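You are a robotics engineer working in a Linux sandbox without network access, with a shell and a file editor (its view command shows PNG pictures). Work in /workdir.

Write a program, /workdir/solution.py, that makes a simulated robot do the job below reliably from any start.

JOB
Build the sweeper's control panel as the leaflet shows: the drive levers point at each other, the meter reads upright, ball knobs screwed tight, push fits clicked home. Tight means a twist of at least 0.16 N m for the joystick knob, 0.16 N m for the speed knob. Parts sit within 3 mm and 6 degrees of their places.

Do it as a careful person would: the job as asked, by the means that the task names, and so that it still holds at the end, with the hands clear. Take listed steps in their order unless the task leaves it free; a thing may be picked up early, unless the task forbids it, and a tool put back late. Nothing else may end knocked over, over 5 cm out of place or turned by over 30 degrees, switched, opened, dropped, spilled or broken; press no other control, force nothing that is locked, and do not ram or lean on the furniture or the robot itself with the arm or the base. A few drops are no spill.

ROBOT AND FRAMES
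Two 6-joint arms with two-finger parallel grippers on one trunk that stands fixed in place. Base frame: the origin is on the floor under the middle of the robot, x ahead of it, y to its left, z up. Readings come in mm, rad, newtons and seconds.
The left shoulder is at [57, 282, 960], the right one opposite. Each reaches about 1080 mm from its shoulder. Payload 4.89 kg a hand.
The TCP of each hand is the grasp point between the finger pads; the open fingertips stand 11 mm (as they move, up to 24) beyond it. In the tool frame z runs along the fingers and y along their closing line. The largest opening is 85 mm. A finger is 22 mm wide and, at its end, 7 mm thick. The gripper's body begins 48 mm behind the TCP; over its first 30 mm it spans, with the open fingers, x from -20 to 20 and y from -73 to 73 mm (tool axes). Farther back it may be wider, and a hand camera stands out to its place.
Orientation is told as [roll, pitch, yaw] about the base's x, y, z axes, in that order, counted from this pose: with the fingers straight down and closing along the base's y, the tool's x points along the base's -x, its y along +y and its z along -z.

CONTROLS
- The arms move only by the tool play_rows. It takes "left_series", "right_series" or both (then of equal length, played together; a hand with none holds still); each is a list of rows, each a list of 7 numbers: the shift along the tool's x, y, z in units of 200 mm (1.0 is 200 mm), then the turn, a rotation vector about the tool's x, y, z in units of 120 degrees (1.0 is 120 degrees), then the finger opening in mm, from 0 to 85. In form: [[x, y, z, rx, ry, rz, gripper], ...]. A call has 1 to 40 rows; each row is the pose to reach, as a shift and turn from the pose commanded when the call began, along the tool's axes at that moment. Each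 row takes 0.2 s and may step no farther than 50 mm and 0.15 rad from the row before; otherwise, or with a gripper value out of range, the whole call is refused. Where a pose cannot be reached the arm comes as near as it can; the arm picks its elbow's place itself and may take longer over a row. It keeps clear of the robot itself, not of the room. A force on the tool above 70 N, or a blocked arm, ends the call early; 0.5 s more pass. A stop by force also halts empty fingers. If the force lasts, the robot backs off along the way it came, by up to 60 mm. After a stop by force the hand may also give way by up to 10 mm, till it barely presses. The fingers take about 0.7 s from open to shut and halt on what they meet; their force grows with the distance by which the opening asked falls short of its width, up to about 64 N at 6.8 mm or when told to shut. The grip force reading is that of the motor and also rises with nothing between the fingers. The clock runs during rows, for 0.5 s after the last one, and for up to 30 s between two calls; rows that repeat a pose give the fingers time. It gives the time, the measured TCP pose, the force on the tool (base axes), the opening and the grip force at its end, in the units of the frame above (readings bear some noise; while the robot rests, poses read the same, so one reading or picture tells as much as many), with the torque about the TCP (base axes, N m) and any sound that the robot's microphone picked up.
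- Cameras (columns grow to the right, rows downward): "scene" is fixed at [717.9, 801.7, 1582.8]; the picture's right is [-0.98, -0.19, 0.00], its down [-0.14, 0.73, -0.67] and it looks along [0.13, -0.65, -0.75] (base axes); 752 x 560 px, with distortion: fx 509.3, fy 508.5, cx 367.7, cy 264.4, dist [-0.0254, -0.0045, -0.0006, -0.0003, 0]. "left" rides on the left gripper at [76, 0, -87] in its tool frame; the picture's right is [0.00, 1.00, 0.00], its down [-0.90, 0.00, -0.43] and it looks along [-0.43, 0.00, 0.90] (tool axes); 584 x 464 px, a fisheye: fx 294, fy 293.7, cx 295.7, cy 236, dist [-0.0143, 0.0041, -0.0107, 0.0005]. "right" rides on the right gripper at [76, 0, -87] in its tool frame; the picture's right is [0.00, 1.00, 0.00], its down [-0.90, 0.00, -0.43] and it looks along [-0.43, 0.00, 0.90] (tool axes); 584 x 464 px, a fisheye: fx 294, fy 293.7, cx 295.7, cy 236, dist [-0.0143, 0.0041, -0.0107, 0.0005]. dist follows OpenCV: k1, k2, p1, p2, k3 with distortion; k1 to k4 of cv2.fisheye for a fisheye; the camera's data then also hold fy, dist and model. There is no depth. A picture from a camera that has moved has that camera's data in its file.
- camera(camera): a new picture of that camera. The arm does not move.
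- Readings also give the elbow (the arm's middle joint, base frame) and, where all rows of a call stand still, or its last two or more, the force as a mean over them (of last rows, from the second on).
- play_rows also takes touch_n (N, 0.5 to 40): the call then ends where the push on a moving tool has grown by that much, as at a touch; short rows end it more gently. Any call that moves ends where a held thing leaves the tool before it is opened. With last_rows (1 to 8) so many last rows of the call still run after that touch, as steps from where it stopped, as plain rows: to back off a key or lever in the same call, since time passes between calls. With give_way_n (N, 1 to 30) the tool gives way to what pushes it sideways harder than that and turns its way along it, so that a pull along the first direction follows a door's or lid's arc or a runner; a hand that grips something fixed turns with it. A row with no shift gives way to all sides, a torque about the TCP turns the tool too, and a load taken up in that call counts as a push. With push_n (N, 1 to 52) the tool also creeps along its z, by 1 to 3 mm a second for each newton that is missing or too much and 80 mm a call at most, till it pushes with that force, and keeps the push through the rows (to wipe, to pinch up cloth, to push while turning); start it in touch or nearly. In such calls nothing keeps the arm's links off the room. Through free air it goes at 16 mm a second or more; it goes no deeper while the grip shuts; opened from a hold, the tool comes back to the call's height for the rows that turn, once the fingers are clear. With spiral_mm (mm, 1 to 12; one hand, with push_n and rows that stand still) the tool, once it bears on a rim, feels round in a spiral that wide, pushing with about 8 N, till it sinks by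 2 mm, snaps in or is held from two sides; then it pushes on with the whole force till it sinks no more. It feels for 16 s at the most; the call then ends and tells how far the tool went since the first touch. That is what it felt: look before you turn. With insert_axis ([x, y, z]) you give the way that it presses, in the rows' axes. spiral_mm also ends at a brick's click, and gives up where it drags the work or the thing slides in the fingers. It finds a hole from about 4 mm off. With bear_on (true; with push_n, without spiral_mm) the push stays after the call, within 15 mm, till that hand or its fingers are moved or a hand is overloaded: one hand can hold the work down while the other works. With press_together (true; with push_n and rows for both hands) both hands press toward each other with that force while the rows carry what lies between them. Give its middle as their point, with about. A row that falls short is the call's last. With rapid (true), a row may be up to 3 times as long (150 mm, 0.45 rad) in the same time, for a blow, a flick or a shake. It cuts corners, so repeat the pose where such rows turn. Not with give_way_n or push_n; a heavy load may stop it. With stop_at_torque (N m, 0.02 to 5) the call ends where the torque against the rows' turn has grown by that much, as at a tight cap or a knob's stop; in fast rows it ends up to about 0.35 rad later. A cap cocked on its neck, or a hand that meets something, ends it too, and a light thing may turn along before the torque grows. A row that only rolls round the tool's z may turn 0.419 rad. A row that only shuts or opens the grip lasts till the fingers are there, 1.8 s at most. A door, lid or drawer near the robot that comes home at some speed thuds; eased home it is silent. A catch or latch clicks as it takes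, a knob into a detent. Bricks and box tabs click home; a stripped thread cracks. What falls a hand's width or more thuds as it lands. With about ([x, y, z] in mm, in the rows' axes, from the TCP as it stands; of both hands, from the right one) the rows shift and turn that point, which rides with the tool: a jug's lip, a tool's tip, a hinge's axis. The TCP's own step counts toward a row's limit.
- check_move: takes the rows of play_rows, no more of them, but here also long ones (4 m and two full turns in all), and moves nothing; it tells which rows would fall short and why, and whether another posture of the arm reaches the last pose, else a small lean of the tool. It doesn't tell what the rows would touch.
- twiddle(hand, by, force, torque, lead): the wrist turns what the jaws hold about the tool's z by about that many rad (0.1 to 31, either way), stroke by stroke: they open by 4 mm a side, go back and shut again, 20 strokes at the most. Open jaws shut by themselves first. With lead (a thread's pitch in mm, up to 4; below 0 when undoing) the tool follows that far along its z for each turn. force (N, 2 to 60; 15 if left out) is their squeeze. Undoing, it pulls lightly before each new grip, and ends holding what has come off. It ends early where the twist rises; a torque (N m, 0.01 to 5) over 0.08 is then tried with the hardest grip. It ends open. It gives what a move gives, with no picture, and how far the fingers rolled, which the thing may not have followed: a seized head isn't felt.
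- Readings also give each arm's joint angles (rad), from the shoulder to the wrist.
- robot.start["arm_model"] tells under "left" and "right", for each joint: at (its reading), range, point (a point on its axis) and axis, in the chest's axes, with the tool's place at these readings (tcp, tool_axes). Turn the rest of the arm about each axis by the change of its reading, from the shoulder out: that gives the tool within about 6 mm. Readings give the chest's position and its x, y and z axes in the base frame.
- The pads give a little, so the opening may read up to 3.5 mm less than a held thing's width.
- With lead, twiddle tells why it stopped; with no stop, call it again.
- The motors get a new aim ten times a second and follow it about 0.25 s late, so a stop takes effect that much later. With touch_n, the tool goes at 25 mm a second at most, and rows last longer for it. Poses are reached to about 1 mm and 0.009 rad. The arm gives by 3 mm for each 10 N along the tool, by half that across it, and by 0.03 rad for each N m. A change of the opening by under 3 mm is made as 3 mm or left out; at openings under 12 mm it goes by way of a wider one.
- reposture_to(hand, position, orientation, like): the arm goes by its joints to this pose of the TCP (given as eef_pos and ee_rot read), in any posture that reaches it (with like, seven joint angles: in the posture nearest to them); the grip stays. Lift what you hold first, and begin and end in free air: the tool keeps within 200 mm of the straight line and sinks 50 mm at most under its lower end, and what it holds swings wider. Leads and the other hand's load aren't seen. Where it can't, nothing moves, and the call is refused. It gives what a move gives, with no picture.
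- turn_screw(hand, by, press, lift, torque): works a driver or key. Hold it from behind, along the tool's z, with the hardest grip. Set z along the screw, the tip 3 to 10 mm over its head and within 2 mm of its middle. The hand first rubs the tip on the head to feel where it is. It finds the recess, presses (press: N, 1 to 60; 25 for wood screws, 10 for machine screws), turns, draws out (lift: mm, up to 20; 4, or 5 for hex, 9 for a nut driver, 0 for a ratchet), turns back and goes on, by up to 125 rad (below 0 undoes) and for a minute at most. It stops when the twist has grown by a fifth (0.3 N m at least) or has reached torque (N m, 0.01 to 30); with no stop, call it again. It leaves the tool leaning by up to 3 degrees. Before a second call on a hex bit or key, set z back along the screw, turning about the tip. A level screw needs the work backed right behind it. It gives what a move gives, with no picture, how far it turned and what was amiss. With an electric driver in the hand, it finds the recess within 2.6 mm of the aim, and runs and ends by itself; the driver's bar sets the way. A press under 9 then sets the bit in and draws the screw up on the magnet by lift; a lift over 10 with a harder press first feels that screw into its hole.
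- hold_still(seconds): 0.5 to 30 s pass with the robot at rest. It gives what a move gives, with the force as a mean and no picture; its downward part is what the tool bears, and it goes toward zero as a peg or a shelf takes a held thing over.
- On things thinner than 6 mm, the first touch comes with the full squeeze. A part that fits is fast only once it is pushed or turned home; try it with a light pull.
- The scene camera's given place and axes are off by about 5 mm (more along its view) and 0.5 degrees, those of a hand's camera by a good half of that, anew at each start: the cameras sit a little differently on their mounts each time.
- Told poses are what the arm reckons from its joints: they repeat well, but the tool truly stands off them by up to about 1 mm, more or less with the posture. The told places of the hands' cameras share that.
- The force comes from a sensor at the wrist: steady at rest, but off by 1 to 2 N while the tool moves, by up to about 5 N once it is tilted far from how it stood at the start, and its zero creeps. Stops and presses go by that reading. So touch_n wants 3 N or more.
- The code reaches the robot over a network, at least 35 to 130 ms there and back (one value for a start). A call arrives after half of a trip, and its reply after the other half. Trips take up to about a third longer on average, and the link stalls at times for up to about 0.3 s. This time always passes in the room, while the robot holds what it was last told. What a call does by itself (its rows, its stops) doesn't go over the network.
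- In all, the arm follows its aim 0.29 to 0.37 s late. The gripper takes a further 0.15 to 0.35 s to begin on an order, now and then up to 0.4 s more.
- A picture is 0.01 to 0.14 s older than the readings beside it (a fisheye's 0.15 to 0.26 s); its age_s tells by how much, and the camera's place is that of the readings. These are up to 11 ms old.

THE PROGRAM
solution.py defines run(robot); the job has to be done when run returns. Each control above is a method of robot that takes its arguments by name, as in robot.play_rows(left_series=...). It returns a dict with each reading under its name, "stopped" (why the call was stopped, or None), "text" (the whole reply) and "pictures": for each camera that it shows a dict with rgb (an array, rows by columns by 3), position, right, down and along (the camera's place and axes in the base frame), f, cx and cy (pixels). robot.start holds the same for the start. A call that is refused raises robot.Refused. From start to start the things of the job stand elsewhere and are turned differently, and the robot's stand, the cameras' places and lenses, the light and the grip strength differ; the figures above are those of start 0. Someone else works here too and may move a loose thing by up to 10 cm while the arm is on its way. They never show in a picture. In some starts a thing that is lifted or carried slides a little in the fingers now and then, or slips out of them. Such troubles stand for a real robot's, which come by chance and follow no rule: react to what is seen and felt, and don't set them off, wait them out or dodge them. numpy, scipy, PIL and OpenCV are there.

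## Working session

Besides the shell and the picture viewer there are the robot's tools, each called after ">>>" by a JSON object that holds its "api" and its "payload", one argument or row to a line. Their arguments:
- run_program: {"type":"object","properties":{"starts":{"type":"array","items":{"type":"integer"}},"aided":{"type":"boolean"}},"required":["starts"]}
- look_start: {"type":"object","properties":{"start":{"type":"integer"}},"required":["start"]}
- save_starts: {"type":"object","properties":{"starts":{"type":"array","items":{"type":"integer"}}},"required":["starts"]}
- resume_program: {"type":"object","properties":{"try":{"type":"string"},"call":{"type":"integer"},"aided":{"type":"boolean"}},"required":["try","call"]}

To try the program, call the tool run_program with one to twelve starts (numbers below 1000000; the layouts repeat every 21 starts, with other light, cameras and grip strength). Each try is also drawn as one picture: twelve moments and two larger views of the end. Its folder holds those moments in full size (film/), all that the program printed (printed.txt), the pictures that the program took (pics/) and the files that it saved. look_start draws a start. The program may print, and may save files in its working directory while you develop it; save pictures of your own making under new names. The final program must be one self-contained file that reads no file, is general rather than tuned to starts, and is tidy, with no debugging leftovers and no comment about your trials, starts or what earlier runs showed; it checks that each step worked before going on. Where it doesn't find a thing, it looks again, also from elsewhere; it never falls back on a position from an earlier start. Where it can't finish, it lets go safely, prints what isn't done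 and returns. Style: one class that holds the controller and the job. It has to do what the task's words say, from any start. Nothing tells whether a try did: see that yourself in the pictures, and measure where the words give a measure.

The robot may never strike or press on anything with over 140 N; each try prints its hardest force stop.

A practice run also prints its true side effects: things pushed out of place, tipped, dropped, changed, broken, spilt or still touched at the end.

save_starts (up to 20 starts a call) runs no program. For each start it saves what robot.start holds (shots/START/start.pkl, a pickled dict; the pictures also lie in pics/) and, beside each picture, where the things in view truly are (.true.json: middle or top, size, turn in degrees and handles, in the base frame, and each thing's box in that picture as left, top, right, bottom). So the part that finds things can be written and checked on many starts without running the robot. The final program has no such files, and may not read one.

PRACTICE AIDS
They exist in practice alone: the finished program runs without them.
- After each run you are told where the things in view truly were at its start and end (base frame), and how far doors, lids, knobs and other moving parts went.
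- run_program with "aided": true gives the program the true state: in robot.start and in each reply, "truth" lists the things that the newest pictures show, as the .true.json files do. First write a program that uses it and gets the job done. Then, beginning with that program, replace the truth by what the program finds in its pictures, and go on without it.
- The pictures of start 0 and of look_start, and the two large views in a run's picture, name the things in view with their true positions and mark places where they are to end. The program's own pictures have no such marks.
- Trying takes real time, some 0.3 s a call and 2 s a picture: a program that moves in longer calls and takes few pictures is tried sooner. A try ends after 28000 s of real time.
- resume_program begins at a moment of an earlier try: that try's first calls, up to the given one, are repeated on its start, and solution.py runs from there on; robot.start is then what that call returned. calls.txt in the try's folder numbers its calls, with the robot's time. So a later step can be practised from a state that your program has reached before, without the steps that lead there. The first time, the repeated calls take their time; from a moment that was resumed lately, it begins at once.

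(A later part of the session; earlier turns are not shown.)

```bash
cd /workdir/dev; cat src/70_job.py
```

```text
    # ------------------------------------------------------------ handling

    def park(self, hand):
        T = tool_at((540, 520 * SIDE[hand], 1050))
        if gap(self.tool(hand), T)[0] > 20:
            self.travel(hand, T, 85)

    def take_turn(self, hand):
        """Gets the other hand out of the way."""
        self.park(OTHER[hand])

    @staticmethod
    def hands_for(point):
        return HANDS if point[1] > 0 else HANDS[::-1]

    def pick_up(self, part, step, just_found):
        """Takes a part by a hold that suits where it goes; returns the plan."""
        for _ in range(3):
            plan = self.plan_for(part, step)
            hand, hold = plan.hand, plan.hold
            standoff = self.standoff(part.kind, hold)
            self.take_turn(hand)
            part.shunned.append(part.pose @ hold.pose)
            self.travel(hand, backed(part.pose @ hold.pose, standoff), hold.width + PICK_SLACK)
            fit = self.measure(hand, part, [self.look(hand)])
            if fit.support < (0.25 if fit.agreement > 0.85 else 0.4):
                if fit.seen > 15 and (fit.agreement < 0.25 or not just_found):
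                    raise Trouble("it is not where it was")
                fit.pose = part.pose
            part.shunned.pop()
            distance, angle = gap(fit.pose, part.pose)
            part.pose = fit.pose
            if distance < 6 and angle < 10 and self.reaches(hand, part.pose @ hold.pose, 0):
                break
        if in_slot(part):
            part.slot = part.pose
        T, rise, squash = part.pose @ hold.pose, self.way_out(part), 6 * part.kind.soft
        part.shunned.append(T)
        self.settle(hand, backed(T, standoff), 1.5)
        if not self.slide(hand, T):
            raise Trouble("the fingers met something on their way to it")
        self.settle(hand, T, 0.8)
        self.grip(hand, hold.width - 9 - squash, 3 + squash)
        if not self.gripping(hand) or not -6 - 1.5 * squash < self.width(hand) - hold.width < 3.5:
            raise Trouble(f"the fingers closed to {self.width(hand):.0f} mm on it")
        part.shunned.pop()
        part.hand, part.hold, self.held[hand] = hand, hold, part
        part.state, part.in_hand = "held", inverse(self.tool(hand)) @ part.pose
        part.in_hand[1, 3] -= carry(part.in_hand, hold.point)[1]
        plan.stuck = not any(self.slide(hand, shifted(T, UP * rise), 20.0) for _ in range(2))
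        return plan

    def let_go(self, hand, state):
        part = self.held[hand]
        part.pose, part.state, self.held[hand] = self.pose_now(part), state, None
        self.grip(hand, part.hold.width + DROP_SLACK)
        self.withdraw(hand, self.standoff(part.kind, part.hold))

    def withdraw(self, hand, distance):
        self.slide(hand, self.within_reach(hand, backed(self.tool(hand), distance)), 12.0)

    def lower(self, hand, distance, touch):
        self.slide(hand, shifted(self.tool(hand), -UP * distance), touch)

    def hover(self, hand, spot):
        """The tool pose in which the held part hangs over a place."""
        part = self.held[hand]
        return shifted(spot.pose, UP * (spot.depth + 12 + 8 * part.kind.large)) @ inverse(part.in_hand)

    def aim(self, hand, spot, doubtful):
        """Brings the held part over a place and looks at both; returns the place as seen from there."""
        part = self.held[hand]
        self.travel(hand, self.within_reach(hand, self.hover(hand, spot)))
        views = [self.look(hand)]
        fit = self.measure_in_hand(hand, views)
        if part.kind.large and spot.depth and (doubtful or fit.moved or fit.support < 0.75):
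            fit = self.measure_in_hand(hand, views + self.side_views(hand))
        if fit.support > 0.4 and not part.kind.soft:
            part.in_hand = inverse(self.tool(hand)) @ fit.pose
        if spot.final:
            return altered(spot, pose=self.drift(hand, views[0], spot.pose[:3, 3]) @ spot.pose)
        return spot

    def insert(self, hand, spot):
        """Lowers the held part into a place, feeling for it where it bears on a rim; tells whether it went in."""
        part = self.held[hand]

        def short():
            return self.pose_now(part)[2, 3] - spot.pose[2, 3] - spot.rest

        enough = min((spot.depth - spot.rest) / 2, 6 + spot.free) if spot.depth else 12
        T = spot.pose @ inverse(part.in_hand)
        self.follow(hand, [shifted(T, UP * (spot.depth + 6))])
        self.slide(hand, shifted(T, UP * (spot.rest - 6)), 5.0 if spot.depth else 3.5)
        spirals = 0
        while short() > enough:
            before = short()
            self.lower(hand, before + 6, 9.0)
            if short() > max(before - 1.5, enough):
                if spirals == 2:
                    return False
                spirals += 1
                self.play(hand, [self.tool(hand)] * 3, push_n=10, spiral_mm=2 + 2 * spirals,
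                          insert_axis=[float(x) for x in -self.tool(hand)[2, :3]])
        if spot.depth or short() > 2:
            self.lower(hand, short() + 6, 8.0 if spot.depth else 3.5)
        return True

    def put(self, hand, spot, doubtful=False):
        """Brings the held part into a place and keeps hold of it; returns the place as it was seen."""
        for again in False, True, True:
            seen = self.aim(hand, spot, doubtful or again)
            if self.insert(hand, seen):
                return seen
            self.slide(hand, self.hover(hand, seen), 20.0)
        raise Trouble("it does not go in")

    def set_aside(self, hand):
        """Sets the held part down on the bench, or back into its block, and lets go of it."""
        part = self.held[hand]
        hold, twist = altered(part.hold, pose=inverse(part.in_hand)), self.twist_at(hand, self.tool(hand))
        for places in self.ways_down(part):
            spot = self.choose_place(hand, part, part.hold, places(hand, hold), np.degrees(twist))[1]
            if spot is not None:
                if self.insert(hand, self.aim(hand, spot, True)):
                    self.let_go(hand, "unsure")
                    return
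                self.slide(hand, self.hover(hand, spot), 20.0)

    def release(self, hand):
        """Lowers the held part till it bears on something, and lets go of it."""
        part = self.held[hand]
        self.lower(hand, carry(self.pose_now(part), part.kind.body.points)[:, 2].min() - BENCH_Z + 4, 4.0)
        self.let_go(hand, "unsure")

    def back_off(self, hand):
        if self.opening[hand] < 85:
            self.grip(hand, max(self.opening[hand], self.width(hand) + DROP_SLACK * self.gripping(hand)))
            self.withdraw(hand, 35)

    def clear_up(self):
        """After a trouble, sets down what is held and draws the hands back."""
        for hand in HANDS:
            for action in self.set_aside, self.release:
                if self.held[hand] is not None:
                    self.attempt(action, hand)
            self.attempt(self.back_off, hand)

    def attempt(self, action, *arguments):
        """Runs an action; returns what kept it from its end, or None."""
        try:
            action(*arguments)
        except (Trouble, self.robot.Refused, ValueError, LookupError, cv2.error) as trouble:
            return trouble
        return None

    # ------------------------------------------------------------ fitting

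    def press_on(self, part):
        """Presses a part home with the fingertips; tells whether it clicked."""
        presses = sorted(part.kind.presses, key=lambda press: press.cost)
        for hand, press in product(self.hands_for(part.pose[:3, 3]), presses):
            T = part.pose @ press.pose
            if (all(self.reaches(hand, shifted(T, UP * z)) for z in (-16, 20))
                    and abs(self.twist_at(hand, T)) < 1.7
                    and clearance(self.hand_spheres(hand, T, press.width), self.obstacles(hand, part)) > 3):
                self.take_turn(hand)
                self.travel(hand, shifted(T, UP * 20))
                self.grip(hand, press.width)
                self.slide(hand, shifted(T, -UP * 6), 4.0)
                clicked = self.push(hand, 52, 8.0)
                self.slide(hand, shifted(T, UP * 25), 12.0)
                return clicked
        return False

    def screw_tight(self, hand):
        """Turns a knob down its thread till the twist has risen; tells whether it has."""
        for _ in range(5):
            stopped = self.call("twiddle", hand=hand, by=31, force=25, torque=KNOB_TWIST, lead=1.25)["stopped"]
            if stopped:
                return "torque asked for" in stopped
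        return False

    def fasten(self, hand, step):
        """Screws or pushes the held part home; tells whether that worked."""
        if step.fastening == "screw":
            return self.screw_tight(hand)
        if step.fastening == "click":
            return self.push(hand, 46, 1.0)
        if not step.free:
            self.push(hand, 12, 8.0)
        return True

    def inspect(self, hand, part, view):
        """Fits a part that should sit at its place to a picture."""
        body = among(part.kind.body, self.boxes(hand))
        fit = fit_pose([view], body, part.pose, freedoms(1, 1, 4, 1, 2 * (part.kind.fold > 0)), (10, 5, 3, 2),
                       self.blinds(hand, [view], part, part.pose))
        fit.pose = inverse(self.drift(hand, view, part.pose[:3, 3])) @ fit.pose
        return fit

    def sits(self, hand, T, step, slack=0.0):
        """Whether a pose is that of a step's place."""
        for goal in self.goals(hand, step):
            off = inverse(goal.pose) @ T
            turned = gap(goal.pose, T)[1] if step.kind.fold else tilt_of(off)
            if np.hypot(*off[:2, 3]) < 3 + slack and -6 < off[2, 3] < 3 + slack and turned < 5 + slack:
                return True
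        return False

    def install(self, part, step, plan):
        """Puts the held part into its place, makes it fast and checks that."""
        hand = plan.hand
        if plan.stuck:
            spot = min(self.goals(hand, step), key=lambda goal: gap(goal.pose, part.pose)[1])
        else:
            spot = self.put(hand, plan.place, tilt_of(part.pose) > 6)
        fast = self.fasten(hand, step)
        self.let_go(hand, "ready")
        part.pose = spot.pose
        if step.fastening != "click" or not self.clicked():
            fit = self.inspect(hand, part, self.look(hand))
            if (step.fastening != "click" or part.kind.large) and (
                    fit.support < 0.5 or not self.sits(hand, fit.pose, step, 0.5 if fast else 4)):
                raise Trouble("it does not sit in its place")
        if not (self.press_on(part) if step.fastening == "click" and not self.clicked() else fast or self.clicked()):
            raise Trouble("it is not fast")
        part.state = "fitted"

    def advance(self, part, step):
        """Takes a part up once, and fits it or leaves it in a better pose for that."""
        unsure = part.state != "ready"
        if unsure:
            self.seek(part, step)
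            if step.fastening == "plain" and self.sits(self.hands_for(part.pose[:3, 3])[0], part.pose, step, -0.5):
                part.state = "fitted"
                return
        plan = self.pick_up(part, step, unsure)
        if plan.stuck and not self.sits(plan.hand, part.pose, step, step.depth):
            part.shunned.append(part.pose @ plan.hold.pose)
            self.let_go(plan.hand, "unsure")
            raise Trouble("it is stuck")
        if plan.place.final or plan.stuck:
            self.install(part, step, plan)
        else:
            seen = self.put(plan.hand, plan.place, True)
            self.let_go(plan.hand, "ready" if tilt_of(seen.pose) < 5 else "lost")
            part.pose = seen.pose

    def do_step(self, step):
        """Does one step of the leaflet, taking a part up again as often as that needs."""
        self.sounds, self.panel_state, trouble = "", "known", None
        free = [part for part in self.parts if part.kind is step.kind and part.state != "fitted"]
        if not free:
            raise Trouble("it is not to be found")
        free.sort(key=lambda part: part.slot[0, 3])
        for _ in range(TRIES):
            part = min(free, key=lambda part: part.setbacks // 3)
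            if part.setbacks >= TRIES:
                break
            trouble = self.attempt(self.advance, part, step)
            if trouble is not None:
                print(f"{step.name}: {trouble}")
                self.clear_up()
                if self.panel_state == "unsure":
                    self.attempt(self.follow_panel)
                part.setbacks += 1
                if part.state == "ready":
                    part.state = "unsure"
                if step.fastening == "click" and self.clicked():
                    part.state, part.pose = "fitted", self.panel[HANDS[0]] @ step.place
            if part.state == "fitted":
                part.step = step
                return
        raise Trouble(trouble or "it does not come into a pose to be fitted from")

    def review(self):
        """Looks at the seals again, which only lie in their places, and fits anew what has been moved."""
        for part in [part for part in self.parts if part.kind.name == "seal"]:
            hand = self.hands_for(part.pose[:3, 3])[0]
            views = self.look_round(hand, self.middle_of(part), count=2, leans=(15, 25, 35), distances=(200, 260, 320))
            fit = max((self.inspect(hand, part, view) for view in views), key=lambda fit: fit.support * fit.seen)
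            if fit.support < 0.5 or not self.sits(hand, fit.pose, part.step, -0.8):
                part.state = "unsure"
                self.do_step(part.step)

    def clicked(self):
        return "snap" in self.sounds

    def build(self):
        """Does the whole job, as far as it goes, and leaves the hands clear."""
        left = list(LEAFLET)
        trouble = self.attempt(self.survey)
        while left and trouble is None:
            trouble = self.attempt(self.do_step, left[0])
            if trouble is None and left.pop(0).name in REVIEW_AFTER:
                trouble = self.attempt(self.review)
        for hand in HANDS:
            self.attempt(self.park, hand)
        done = [part.step.name for part in self.parts if part.state == "fitted"]
        undone = [step.name for step in LEAFLET if step.name not in done]
        print(f"Not done: {', '.join(undone)} ({trouble})" if undone else "The panel is built.")


def run(robot):
    PanelBuilder(robot).build()
```

```bash
cd /workdir/dev; cat src/10_head.py src/50_motion.py
```

```text
"""Builds the sweeper's control panel in the order of the leaflet.

Lengths are in mm, poses are 4 x 4 matrices. A part's own frame has its origin under its foot, z up and
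x along the panel's length once it is fitted. The panel's frame lies in the middle of its top, x to the
robot's right and y away from it.
"""
from functools import lru_cache, partial
from itertools import product
from types import SimpleNamespace as Record

import cv2
import numpy as np
from scipy.ndimage import gaussian_filter1d
from scipy.spatial import ConvexHull
from scipy.spatial.transform import Rotation

HANDS = ("left", "right")
SIDE = dict(left=1, right=-1)
OTHER = dict(left="right", right="left")
UP = np.array([0.0, 0.0, 1.0])
FINGERS_DOWN = np.diag([-1.0, 1.0, -1.0])
CAMERA = np.array([76.0, 0.0, -87.0])
BENCH_Z = 750.0
BENCH_CORNERS = (600.0, -700.0), (1380.0, 700.0)
NEAR_X = 605.0, 1060.0
PANEL_Z = 790.0
WALL_Y = -772.0
PICK_SLACK = 16.0
DROP_SLACK = 9.0
KNOB_TWIST = 0.26
TRIES = 10


def altered(record, **changes):
    return Record(**{**vars(record), **changes})


# ---------------------------------------------------------------- geometry

def unit(v):
    v = np.asarray(v, float)
    return v / np.maximum(np.linalg.norm(v, axis=-1, keepdims=True), 1e-12)


def normal_to(a, b):
    """The unit vector along the cross product of two vectors."""
    c = np.array([a[1] * b[2] - a[2] * b[1], a[2] * b[0] - a[0] * b[2], a[0] * b[1] - a[1] * b[0]])
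    return c / max(np.sqrt(c @ c), 1e-12)


def turn(rotvec):
    return Rotation.from_rotvec(rotvec).as_matrix()


def rotvec_of(R):
    return Rotation.from_matrix(R[:3, :3]).as_rotvec()


def frame(p=(0, 0, 0), R=np.eye(3)):
    T = np.eye(4)
    T[:3, :3], T[:3, 3] = R, p
    return T


def upright(x, y, z, yaw=0.0):
    return frame((x, y, z), turn(UP * yaw))


def inverse(T):
    return frame(-T[:3, :3].T @ T[:3, 3], T[:3, :3].T)


def carry(T, points):
    return np.asarray(points, float) @ T[:3, :3].T + T[:3, 3]


def shifted(T, shift):
    return frame(T[:3, 3] + shift, T[:3, :3])


def spun(T, count):
    """A pose turned about its z to this many even steps."""
    return [T @ upright(0, 0, 0, 2 * np.pi * i / count) for i in range(count)]


def yaw_of(T):
    return np.arctan2(T[1, 0], T[0, 0])


def tilt_of(T):
    return np.degrees(np.arccos(np.clip(T[2, 2], -1, 1)))


def gap(A, B):
    """Distance (mm) and angle (degrees) between two poses."""
    return np.linalg.norm(A[:3, 3] - B[:3, 3]), np.degrees(np.linalg.norm(rotvec_of(inverse(A) @ B)))


def tool_at(p, yaw=0.0, pitch=0.0, roll=0.0):
    """A tool pose; the angles (degrees) are counted from fingers down, pitch leaning them away from the camera."""
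    return frame(p, Rotation.from_euler("yxz", [-pitch, roll, yaw], degrees=True).as_matrix() @ FINGERS_DOWN)


def gazing(point, heading, lean, distance):
    """A tool pose whose camera sees a point beside the fingers, looking at this lean (degrees) from straight down."""
    R = tool_at(point, heading, lean - 10)[:3, :3]
    return frame(point - distance * tool_at(point, heading, lean)[:3, 2] - R @ CAMERA, R)


def backed(T, distance):
    """A tool pose drawn back along its fingers."""
    return shifted(T, -distance * T[:3, 2])


class Trouble(Exception):
    """A step did not go as planned."""


class PanelBuilder:
    """The controller and the job."""

    def __init__(self, robot):
        self.robot = robot
        self.state = dict(robot.start)
        self.sounds = ""
        self.arms = {hand: self.read_arm(hand) for hand in HANDS}
        self.opening = {hand: 85.0 for hand in HANDS}
        self.mount = {hand: np.zeros(6) for hand in HANDS}
        self.white = {hand: np.full(3, 128.0) for hand in HANDS}
        self.panel = {hand: None for hand in HANDS}
        self.panel_state = "known"
        self.parts = []
        self.fixtures = {}
        self.held = {hand: None for hand in HANDS}

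    # ------------------------------------------------------------ arm model

    def read_arm(self, hand):
        model = self.state["arm_model"][hand]
        chest = frame(self.state["chest position"], np.array(self.state["chest axes"]).T)
        point, tcp = carry(chest, model["point"]), carry(chest, model["tcp"])
        axis = np.array(model["axis"]) @ chest[:3, :3].T
        along = chest[:3, :3] @ np.array(model["tool_axes"][2])
        hand_length = (tcp - point[5]) @ along
        wrist = tcp - hand_length * along
        links = [np.linalg.norm(np.cross(b - a, axis[1])) for a, b in ((point[1], point[3]), (point[3], point[4]))]
        return Record(base=point[0], offset=(wrist - point[0]) @ axis[1], links=links, hand=hand_length,
                      knuckle=np.linalg.norm(wrist - point[5]), twist=model["range"][6][1])

    def posture(self, hand, p, along):
        """Where the wrist lies for a TCP and a direction of the fingers, and how much reach is left."""
        arm = self.arms[hand]
        wrist = p - arm.hand * along
        d = wrist - arm.base
        bearing = np.arctan2(d[1], d[0]) - np.arcsin(arm.offset / max(np.hypot(d[0], d[1]), abs(arm.offset)))
        ahead = np.array([np.cos(bearing), np.sin(bearing), 0.0])
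        across = np.array([-ahead[1], ahead[0], 0.0])
        out = normal_to(along, across)
        knuckle = wrist - arm.knuckle * out
        spare = sum(arm.links) - np.hypot((knuckle - arm.base) @ ahead, knuckle[2] - arm.base[2])
        return Record(wrist=wrist, knuckle=knuckle, ahead=ahead, across=across, out=out,
                      side=normal_to(out, along), spare=spare)

    def forearm(self, hand, at):
        """The forearm's end and the elbow in a posture."""
        arm = self.arms[hand]
        end, (upper, lower) = at.knuckle - arm.offset * at.across, arm.links
        way, length = unit(end - arm.base), sum(arm.links) - at.spare
        along = (length ** 2 + upper ** 2 - lower ** 2) / (2 * length)
        return end, arm.base + along * way + np.sqrt(max(upper ** 2 - along ** 2, 0)) * normal_to(way, at.across)

    def twist_at(self, hand, T, at=None):
        """The last joint's angle at a pose, whose posture may be given."""
        at = at or self.posture(hand, T[:3, 3], T[:3, 2])
        return np.arctan2(-T[:3, 0] @ at.side, -T[:3, 0] @ at.out)

    def reaches(self, hand, T, spare=3.0):
        """Whether a hand gets to a pose with its wrist well away from its stops and from the forearm."""
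        at = self.posture(hand, T[:3, 3], T[:3, 2])
        ahead, outward, down = np.array([at.ahead, SIDE[hand] * at.across, -UP]) @ T[:3, 2]
        return (at.spare >= spare and down >= max(-ahead / 1.2, 0)
                and -1.6 * down - ahead < outward < 0.95 * down + 0.3 * ahead
                and abs(self.twist_at(hand, T, at)) < (self.arms[hand].twist - 0.06 if ahead < 1.4 * down else 2.2))

    def pose_of(self, hand, p, along, twist):
        """The tool pose with this last joint's angle, drawn in as far as the arm's reach asks for."""
        along = unit(along)
        at = self.posture(hand, p, along)
        for _ in range(3):
            if at.spare < 1.9:
                p = p + (at.spare - 2) * at.ahead
                at = self.posture(hand, p, along)
        x = -np.cos(twist) * at.out - np.sin(twist) * at.side
        return frame(p, np.column_stack([x, np.cross(along, x), along]))

    def within_reach(self, hand, T):
        return self.pose_of(hand, T[:3, 3], T[:3, 2], self.twist_at(hand, T))

    # ------------------------------------------------------------ motion

    def tool(self, hand):
        R = Rotation.from_euler("xyz", self.state[hand + "_ee_rot"]).as_matrix() @ FINGERS_DOWN
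        return frame(self.state[hand + "_eef_pos"], R)

    def width(self, hand):
        return self.state[hand + "_gripper_width"]

    def force(self, hand):
        return np.array(self.state[hand + "_ft_force"])

    def call(self, control, **arguments):
        reply = getattr(self.robot, control)(**arguments)
        self.state.update(reply)
        self.sounds += " ".join(line for line in reply["text"].splitlines() if line.startswith("heard")) + " "
        return reply

    def play(self, hand, poses, opening=None, **options):
        """Plays one row for each pose; returns why the call was stopped, or None.

        Where a held part seems to have left but has only given way, the rest of the rows is played.
        """
        if opening is not None:
            self.opening[hand] = float(np.clip(opening, 0, 85))
        for _ in range(4):
            steps = [inverse(self.tool(hand)) @ T for T in poses]
            rows = [[*map(float, S[:3, 3] / 200), *map(float, rotvec_of(S) / np.radians(120)), self.opening[hand]]
                    for S in steps]
            stopped = self.call("play_rows", **{hand + "_series": rows}, **options)["stopped"]
            part = self.held[hand]
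            if part is not None and not self.gripping(hand):
                part.pose, part.state, self.held[hand] = self.pose_now(part), "lost", None
                raise Trouble("it slipped out of the fingers")
            if "left the tool" not in (stopped or ""):
                break
            poses = poses[np.argmin([np.dot(gap(self.tool(hand), T), (1, 4)) for T in poses]):]
        return stopped

    def gripping(self, hand):
        return self.state[hand + "_grip_force"] > 4 and self.width(hand) > 3

    @staticmethod
    def line(A, B, step=40.0):
        """Poses from A (left out) to B, a row apart."""
        distance, angle = gap(A, B)
        count = max(1, int(np.ceil(max(distance / step, angle / 7.5))))
        spin = rotvec_of(inverse(A) @ B)
        return [frame(A[:3, 3] + (B[:3, 3] - A[:3, 3]) * s, A[:3, :3] @ turn(spin * s))
                for s in np.arange(1, count + 1) / count]

    def sweep(self, hand, A, B, step=40.0):
        """Like line, but the last joint turns within its range."""
        twists = [self.twist_at(hand, T) for T in (A, B)]
        count = len(self.line(A, B, step))
        while True:
            path = [self.pose_of(hand, A[:3, 3] * (1 - s) + B[:3, 3] * s, A[:3, 2] * (1 - s) + B[:3, 2] * s,
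                                 twists[0] * (1 - s) + twists[1] * s)
                    for s in np.linspace(0, 1, count + 1)]
            worst = max(gap(a, b)[1] for a, b in zip(path, path[1:]))
            if worst <= 7.5:
                return path
            count = int(np.ceil(count * worst / 7.4))

    def follow(self, hand, path, opening=None, rest=1):
        """Moves through free air along the poses, and makes sure that the last one is reached."""
        rows, last = [], self.tool(hand)
        for T in path:
            rows += self.line(last, T, 45.0 if self.held[hand] is None else 25.0)
            last = T
        while rows:
            here, count = self.tool(hand), 1
            while count < min(len(rows), 36) and gap(here, rows[count])[1] < 165:
                count += 1
            chunk, rows = rows[:count], rows[count:]
            stopped = self.play(hand, self.line(here, chunk[0], 48.0) + chunk[1:] + chunk[-1:] * (0 if rows else rest),
                                opening)
            distance, angle = gap(self.tool(hand), chunk[-1])
            if stopped or distance > 15 or angle > 5:
                raise Trouble(f"the {hand} arm did not get through: {stopped or 'it fell short'}")

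    def settle(self, hand, T, within=0.7):
        """Takes out what is left of a move's error."""
        for _ in range(2):
            distance, angle = gap(self.tool(hand), T)
            if distance < within and angle < 0.35:
                return
            self.follow(hand, [T])

    def grip(self, hand, opening, rows=3):
        return self.play(hand, [self.tool(hand)] * rows, opening)

    def slide(self, hand, T, touch=8.0):
        """Moves straight to a pose and stops at a touch; tells whether it got there."""
        for _ in range(0, len(self.line(self.tool(hand), T, 5.0)), 38):
            chunk = self.line(self.tool(hand), T, 5.0)[:38]
            if self.play(hand, chunk + chunk[-1:], touch_n=touch):
                return False
        return True

    def push(self, hand, most, travel):
        """Presses down on what the hand touches, harder and harder, and eases off again.

        It ends at a click, at the force most, or where the hand has sunk by travel. Tells whether a click was heard.
        """
        start, zero, asked = self.tool(hand), self.force(hand)[2], 0.0
        give = (UP + start[2, 2] * start[:3, 2]) / 2
        while ("snap" not in self.sounds and self.force(hand)[2] - zero < most and asked < most + travel
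               and start[2, 3] - self.tool(hand)[2, 3] < travel):
            more = 3.5 if asked else 9.0
            asked += more
            if self.play(hand, [shifted(self.tool(hand), -more * give)] * 4):
                return "snap" in self.sounds
        if asked:
            self.play(hand, [shifted(start, asked * give + 2 * (self.tool(hand) - start)[:3, 3])] * 3)
        return "snap" in self.sounds
```

```bash
cd /workdir/dev; cat src/55_planning.py
```

```text
    # ------------------------------------------------------------ planning

    def boxes(self, hand):
        """The panel, the racks and the key's block, as (shape, pose) pairs."""
        return [(PANEL_BOX, self.panel[hand]), *self.fixtures.values()]

    def obstacles(self, hand, but=None):
        """Everything that is known to stand on the bench."""
        panel = self.panel[hand]
        return [*([] if panel is None else [(PANEL_BOX, panel), (PANEL_STEMS, panel)]), *self.fixtures.values(),
                *((part.kind.body, part.pose) for part in self.parts
                  if part is not but and part.state not in ("held", "lost"))]

    def hand_spheres(self, hand, T, opening):
        """Spheres that fill the gripper, the wrist and the forearm."""
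        at = self.posture(hand, T[:3, 3], T[:3, 2])
        end, elbow = self.forearm(hand, at)
        return np.vstack([placed(T, np.vstack(gripper_spheres(round(opening)))),
                          chain(at.wrist + 45 * T[:3, 2], at.wrist, 48), chain(at.wrist, at.knuckle, 52),
                          chain(at.knuckle, end, 52), chain(end, elbow, 50)])

    def room_at(self, hand, T, opening, things):
        """The room round the hand at a pose, and round what it holds."""
        spheres, part = self.hand_spheres(hand, T, opening), self.held[hand]
        if part is not None:
            spheres = np.vstack([spheres, as_spheres(carry(T @ part.in_hand, part.kind.body.skin), 1.0)])
        return clearance(spheres, things)

    def route(self, hand, B, opening):
        """The lowest free way to a pose, on the first part of which the fingers go to an opening."""
        A, things, width = self.tool(hand), self.obstacles(hand), self.width(hand)
        ends = [(A, self.room_at(hand, A, width, things)), (B, self.room_at(hand, B, max(opening, 0), things))]
        best = -15, None
        for rise in (-np.inf, 0, 20, 40, 60, 90, 120, 160, 200):
            height = max(A[2, 3], B[2, 3]) + rise
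            corners = [A, *(self.within_reach(hand, shifted(T, UP * max(height - T[2, 3], 0))) for T in (A, B)), B]
            legs = [(P, Q) for P, Q in zip(corners, corners[1:]) if max(gap(P, Q)) > 0.5]
            margin = 0.0
            for index, T in enumerate(T for P, Q in legs for T in self.sweep(hand, P, Q, 12.0)):
                room = self.room_at(hand, T, max(opening, width * (index < 16)) if index > 1 else width, things)
                wanted, needed = (min(most, *(there - 1.5 + slope * gap(T, end)[0] for end, there in ends))
                                  for most, slope in ((18, 0.25), (3, 0.02)))
                margin = min(margin, room - wanted if room > needed else -np.inf)
                if margin <= best[0]:
                    break
            if margin > best[0]:
                best = margin, [T for P, Q in legs for T in self.sweep(hand, P, Q)[1:]] + [B]
            if margin >= 0:
                break
        return best[1]

    def travel(self, hand, T, opening=None):
        """Moves to a pose by a free way; where the room is short, the fingers move only once the hand is there."""
        width = self.width(hand)
        for on_the_way in [opening, None] if opening is not None else [None]:
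            path = self.route(hand, T, width if on_the_way is None else min(on_the_way, 85))
            if path is not None:
                self.follow(hand, path, on_the_way)
                if on_the_way != opening:
                    self.grip(hand, opening)
                return
        raise Trouble(f"there is no free way for the {hand} hand")

    @staticmethod
    def standoff(kind, hold):
        """How far from a hold the hand must draw back for the fingertips to be clear of the part."""
        skin = carry(inverse(hold.pose), kind.body.skin)
        beside = (np.abs(skin[:, 0]) < 22) & (np.abs(skin[:, 1]) < hold.width / 2 + 20)
        return fingertip(hold.width) - skin[beside, 2].min() + (45 if kind.name == "lever" else 14)

    def room_to_grip(self, hand, part, hold, pose, slack):
        """The least room round the fingers on their way to a part at a pose, when they are open by slack."""
        T, things = pose @ hold.pose, self.obstacles(hand, part)
        opening, distance = min(hold.width + slack, 85), self.standoff(part.kind, hold)
        corners = carry(T, list(product((-11, 11), (-hold.width / 2, hold.width / 2), (fingertip(hold.width),))))
        if clearance(as_spheres(corners), self.boxes(hand)) < 0.7:
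            return 0.0
        rises, room = (0, 15, 30, 50, 75, 100, 130), np.inf
        for X, width in ([(backed(T, share * distance), opening) for share in (0, 0.35, 0.7)]
                         + [(shifted(backed(T, distance), UP * rise), opening) for rise in rises]
                         + [(shifted(T, UP * rise), hold.width) for rise in rises]):
            room = min(room, clearance(self.hand_spheres(hand, X, width), things))
            if room < 0:
                break
        return room

    @staticmethod
    def suits(kind, hold):
        """Whether only the pads touch the part in this hold, and the open fingers get to it."""
        itself = [(kind.body, frame(UP * 2000))]
        T, opening = shifted(hold.pose, UP * 2000), round(min(hold.width + PICK_SLACK, 85))
        body, pads = gripper_spheres(round(hold.width))
        wide = np.vstack(gripper_spheres(opening))
        return (clearance(placed(T, body), itself) > 1 and clearance(placed(T, pads), itself) > -1.5
                and all(clearance(placed(backed(T, d), wide), itself) > 3 for d in (0, 12, 24, 36, 48)))

    @staticmethod
    def spans(part):
        """Where a part can be pinched across its outline as it lies; see flats."""
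        body, found = part.kind.body, []
        for T in spun(np.eye(4), 24)[:12]:
            axis = T[:3, 0] @ part.pose[:3, :3]
            extent = (body.points - body.middle) @ axis
            if np.ptp(extent) < 85 - PICK_SLACK:
                point = body.middle + axis * (extent.min() + extent.max()) / 2
                found.append((tuple(point), np.ptp(extent), axis, True))
        return found

    def pinches(self, part, where):
        """Ways to pinch a part however it lies, with the fingertips clear of the ground."""
        kind, found, ground = part.kind, {}, relief(self.boxes(HANDS[0]))
        rolls = (0, -25, 25, -50, 50) if kind.large else (0,)
        for (point, width, axis, along), yaw, roll in product(where, range(0, 360, 15), rolls):
            middle, axis, level = carry(part.pose, point), part.pose[:3, :3] @ axis, tool_at(UP, yaw, 0, roll)[:3, 1]
            closing = axis * (axis @ level) if along else level - axis * (axis @ level)
            if np.linalg.norm(closing) < 0.8:
                continue
            y = unit(closing)
            key = point, width, (np.round(y * 8) + 0.0).tobytes()
            if key in found:
                continue
            found[key], down = [], unit(y * y[2] - UP)
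            for pitch, share in product(np.radians(np.arange(-60, 61, 10)), (1, 0.6)):
                z = turn(pitch * y) @ down
                R, tip, wide = np.column_stack([np.cross(y, z), y, z]), fingertip(width), (width + PICK_SLACK) / 2 + 7.5
                corners = np.array(list(product((-11, 11), (-wide, -width / 2, width / 2, wide), (0,)))) @ R.T + middle
                free = (corners[:, 2] - ground(corners)).min() + 11 * abs(R[2, 0]) - 1.5
                aside = min(11, share * free / (2 * abs(R[2, 0]) + 1e-6))
                beyond = min(share * (16 if kind.large else 10), (share * free - aside * abs(R[2, 0])) / -R[2, 2])
                if beyond > 1.3 and aside > 2.5:
                    T = frame(middle + R @ (np.sign(R[2, 0]) * (11 - aside), 0, beyond - tip), R)
                    off_middle = np.hypot(*np.subtract(point, kind.body.middle)[:2])
                    cost = 25 * (1 + R[2, 2]) + 250 / (beyond * aside + 5) + off_middle / 8
                    found[key].append(Record(pose=inverse(part.pose) @ T, width=width, point=point, cost=cost))
        return [hold for some in found.values() for hold in some]

    def way_out(self, part):
        """How far a part must be lifted to come free."""
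        things, body = self.obstacles(HANDS[0], part), part.kind.body
        points = carry(part.pose, np.vstack([body.skin, body.samples]))
        for rise in range(10, 120, 5):
            if clearance(as_spheres(points + UP * rise), things) > 7:
                return rise
        return 45

    def goals(self, hand, step):
        """The places in which a step's part is as the leaflet shows it."""
        return [place(T, step.depth, step.free, step.rest, True)
                for T in spun(self.panel[hand] @ step.place, step.kind.fold or 24)]

    def free_spots(self, part):
        """A few spots of the bench with room for a part, and for a hand round it."""
        spots, chosen = np.array(FREE_SPOTS), []
        room = np.min([distance_to(body, carry(inverse(T), spots + 15 * UP))
                       for body, T in self.obstacles(HANDS[0], part)], axis=0)
        away = np.linalg.norm(spots - self.middle_of(part), axis=1)
        for spot in spots[np.argsort(away / 30 - np.minimum(room, 70 + part.kind.body.size / 2))]:
            if len(chosen) < 3 and all(np.linalg.norm(spot - other) > 130 for other in chosen):
                chosen.append(spot)
        return chosen

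    def vacant(self, part, spot):
        """Whether a part meets nothing in a place."""
        skin = as_spheres(carry(spot.pose, part.kind.body.skin) + 12 * UP)
        return clearance(skin, self.known_parts([part]) if spot.depth else self.obstacles(HANDS[0], part)) > 9

    def slots(self, part):
        """The places in which a part stands in the rack or the block that it came in."""
        return [place(T, part.kind.hidden) for other in self.parts if other.kind is part.kind
                for T in spun(other.slot, 4 if part.kind.name == "lever" else 2)]

    @staticmethod
    def lays(part, spots, down, cost=0.0):
        """Places in which a part is let go just over the bench, with this direction of it downward."""
        body = part.kind.body
        lie = lying(down, body.middle, ((body.points - body.middle) @ down).max())
        poses = [T @ lie for spot in spots for T in spun(frame(spot), 12)]
        return [place(T, free=5, cost=cost + 12 * (1 + T[0, 2]) * (not part.kind.large)) for T in poses]

    def flat_lays(self, part, spots, hold):
        """Places in which a hold leaves a flat part lying on its side."""
        return self.lays(part, spots, np.array([0, np.sign(hold.pose[1, 2] + 1e-9), 0]))

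    def leans(self, part, spots, hold):
        """Places in which a hold can leave a part so that it comes to rest more upright than it is."""
        (_, closing, along), found = hold.pose[:3, :3].T, []
        if abs(closing[2]) < 0.5:
            side = normal_to(closing, UP) * np.sign(normal_to(closing, UP) @ along + 1e-9)
            ends = tilts_at_rest(part.kind.body, side)
            for angle in 10, 20, 30, 45, 60, 75, 90:
                down, end = leaning(side, angle), ends[angle + 10]
                if end < tilt_of(part.pose) - 25 and down @ along > 0.35:
                    found += self.lays(part, spots, down, end / 2 + abs(angle - end) / 3)
        return found

    def nests(self, part, hold):
        """Places in which a hold can leave a ball knob more upright than it is: it stays so in a hole of the panel."""
        kind, (_, closing, along), found = part.kind, hold.pose[:3, :3].T, []
        side = normal_to(closing, UP)
        for angle in np.radians([30, 60, 90, 120]):
            down = np.cos(angle) * np.cross(closing, side) + np.sin(angle) * side * np.sign(side @ along)
            lie = lying(down, kind.level * UP)
            for x, y, radius in HOLES[3:7] if tilt_of(lie) < tilt_of(part.pose) - 25 else ():
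                nest = carry(self.panel[HANDS[0]], (x, y, np.sqrt(kind.body.high[0] ** 2 - radius ** 2)))
                found += [place(T @ lie, 8, cost=tilt_of(lie) / 2 + 8 * (T @ lie)[0, 2]) for T in spun(frame(nest), 8)]
        return found

    def ways_down(self, part):
        """Functions that list for a hold where a part can be left for the time being: upright, turned, or as it is."""
        kind, spots = part.kind, self.free_spots(part)
        stands = self.slots(part) if kind.topples else [place(T) for spot in spots for T in spun(frame(spot), 12)]
        elsewhere = self.lays(part, spots, -self.pose_now(part)[2, :3])
        turned = self.flat_lays if kind.hidden else self.leans
        return [lambda hand, hold: stands,
                lambda hand, hold: self.nests(part, hold) if kind.ball else turned(part, spots, hold),
                lambda hand, hold: elsewhere]

    def twist_if_reached(self, hand, T, rise):
        """The last joint's angle (degrees) at a pose, or None unless the hand gets there and this far above it."""
        if all(self.reaches(hand, shifted(T, UP * z)) for z in (0, rise)):
            return np.degrees(self.twist_at(hand, T))
        return None

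    def choose_place(self, hand, part, hold, places, twist, most=np.inf):
        """The cost and the best of the places for a part that comes in this hold, with this twist of the wrist."""
        options, best = [], (most, None)
        for spot in places:
            here = self.twist_if_reached(hand, spot.pose @ hold.pose, spot.depth + 12)
            if here is not None:
                flipped = spot.final and part.kind.fold == 2 and spot.pose[:3, 0] @ part.pose[:3, 0] < 0
                options.append((spot.cost + (abs(here) + abs(twist - here)) / 30 + 10 * flipped, spot))
        for cost, spot in sorted(options, key=lambda option: option[0]):
            if cost >= best[0]:
                break
            room = 2 * self.room_to_grip(hand, part, hold, shifted(spot.pose, UP * spot.free), DROP_SLACK)
            cost += 4 * max(7 - room, 0)
            if room > 2 and cost < best[0] and (spot.final or self.vacant(part, spot)):
                best = cost, spot
        return best

    def choose_hold(self, part, grips, places):
        """The hand, the hold and the place that suit a part best; places(hand, hold) lists the latter."""
        options, best, rise = [], (np.inf, None), self.way_out(part)
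        for (rank, hand), hold in product(enumerate(self.hands_for(self.middle_of(part))), grips):
            T = part.pose @ hold.pose
            twist = self.twist_if_reached(hand, T, rise - 5)
            if twist is not None:
                shunned = sum(np.less(gap(T, other), (8, 14)).all() for other in part.shunned)
                options.append((hold.cost + abs(twist) / 30 + 15 * rank + 40 * shunned, hand, hold, twist))
        for cost, hand, hold, twist in sorted(options, key=lambda option: option[0]):
            if cost >= best[0]:
                break
            room = self.room_to_grip(hand, part, hold, part.pose, PICK_SLACK)
            cost += 4 * max(7 - room, 0)
            if room > 2 and cost < best[0] and self.suits(part.kind, hold):
                more, spot = self.choose_place(hand, part, hold, places(hand, hold), twist, best[0] - cost)
                if spot is not None:
                    best = cost + more, Record(hand=hand, hold=hold, place=spot, cost=cost + more)
        return best[1]

    def plan_for(self, part, step):
        """How to bring a part to its place, or else into a better pose for that."""
        kind, goals = part.kind, {hand: self.goals(hand, step) for hand in HANDS}
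        if kind.large or tilt_of(part.pose) < 12:
            plan = self.choose_hold(part, kind.holds, lambda hand, hold: goals[hand])
            if plan is not None:
                return plan
        ways = [lambda hand, hold: goals[hand]] * (kind.topples or part.step is not None) + self.ways_down(part)
        firm, rough = self.pinches(part, kind.pinches), self.pinches(part, self.spans(part))
        for grips, places in [*product([firm], ways), (rough, ways[-1])]:
            plan = self.choose_hold(part, grips, places)
            if plan is not None:
                return plan
        raise Trouble("no hold suits it as it lies")
```

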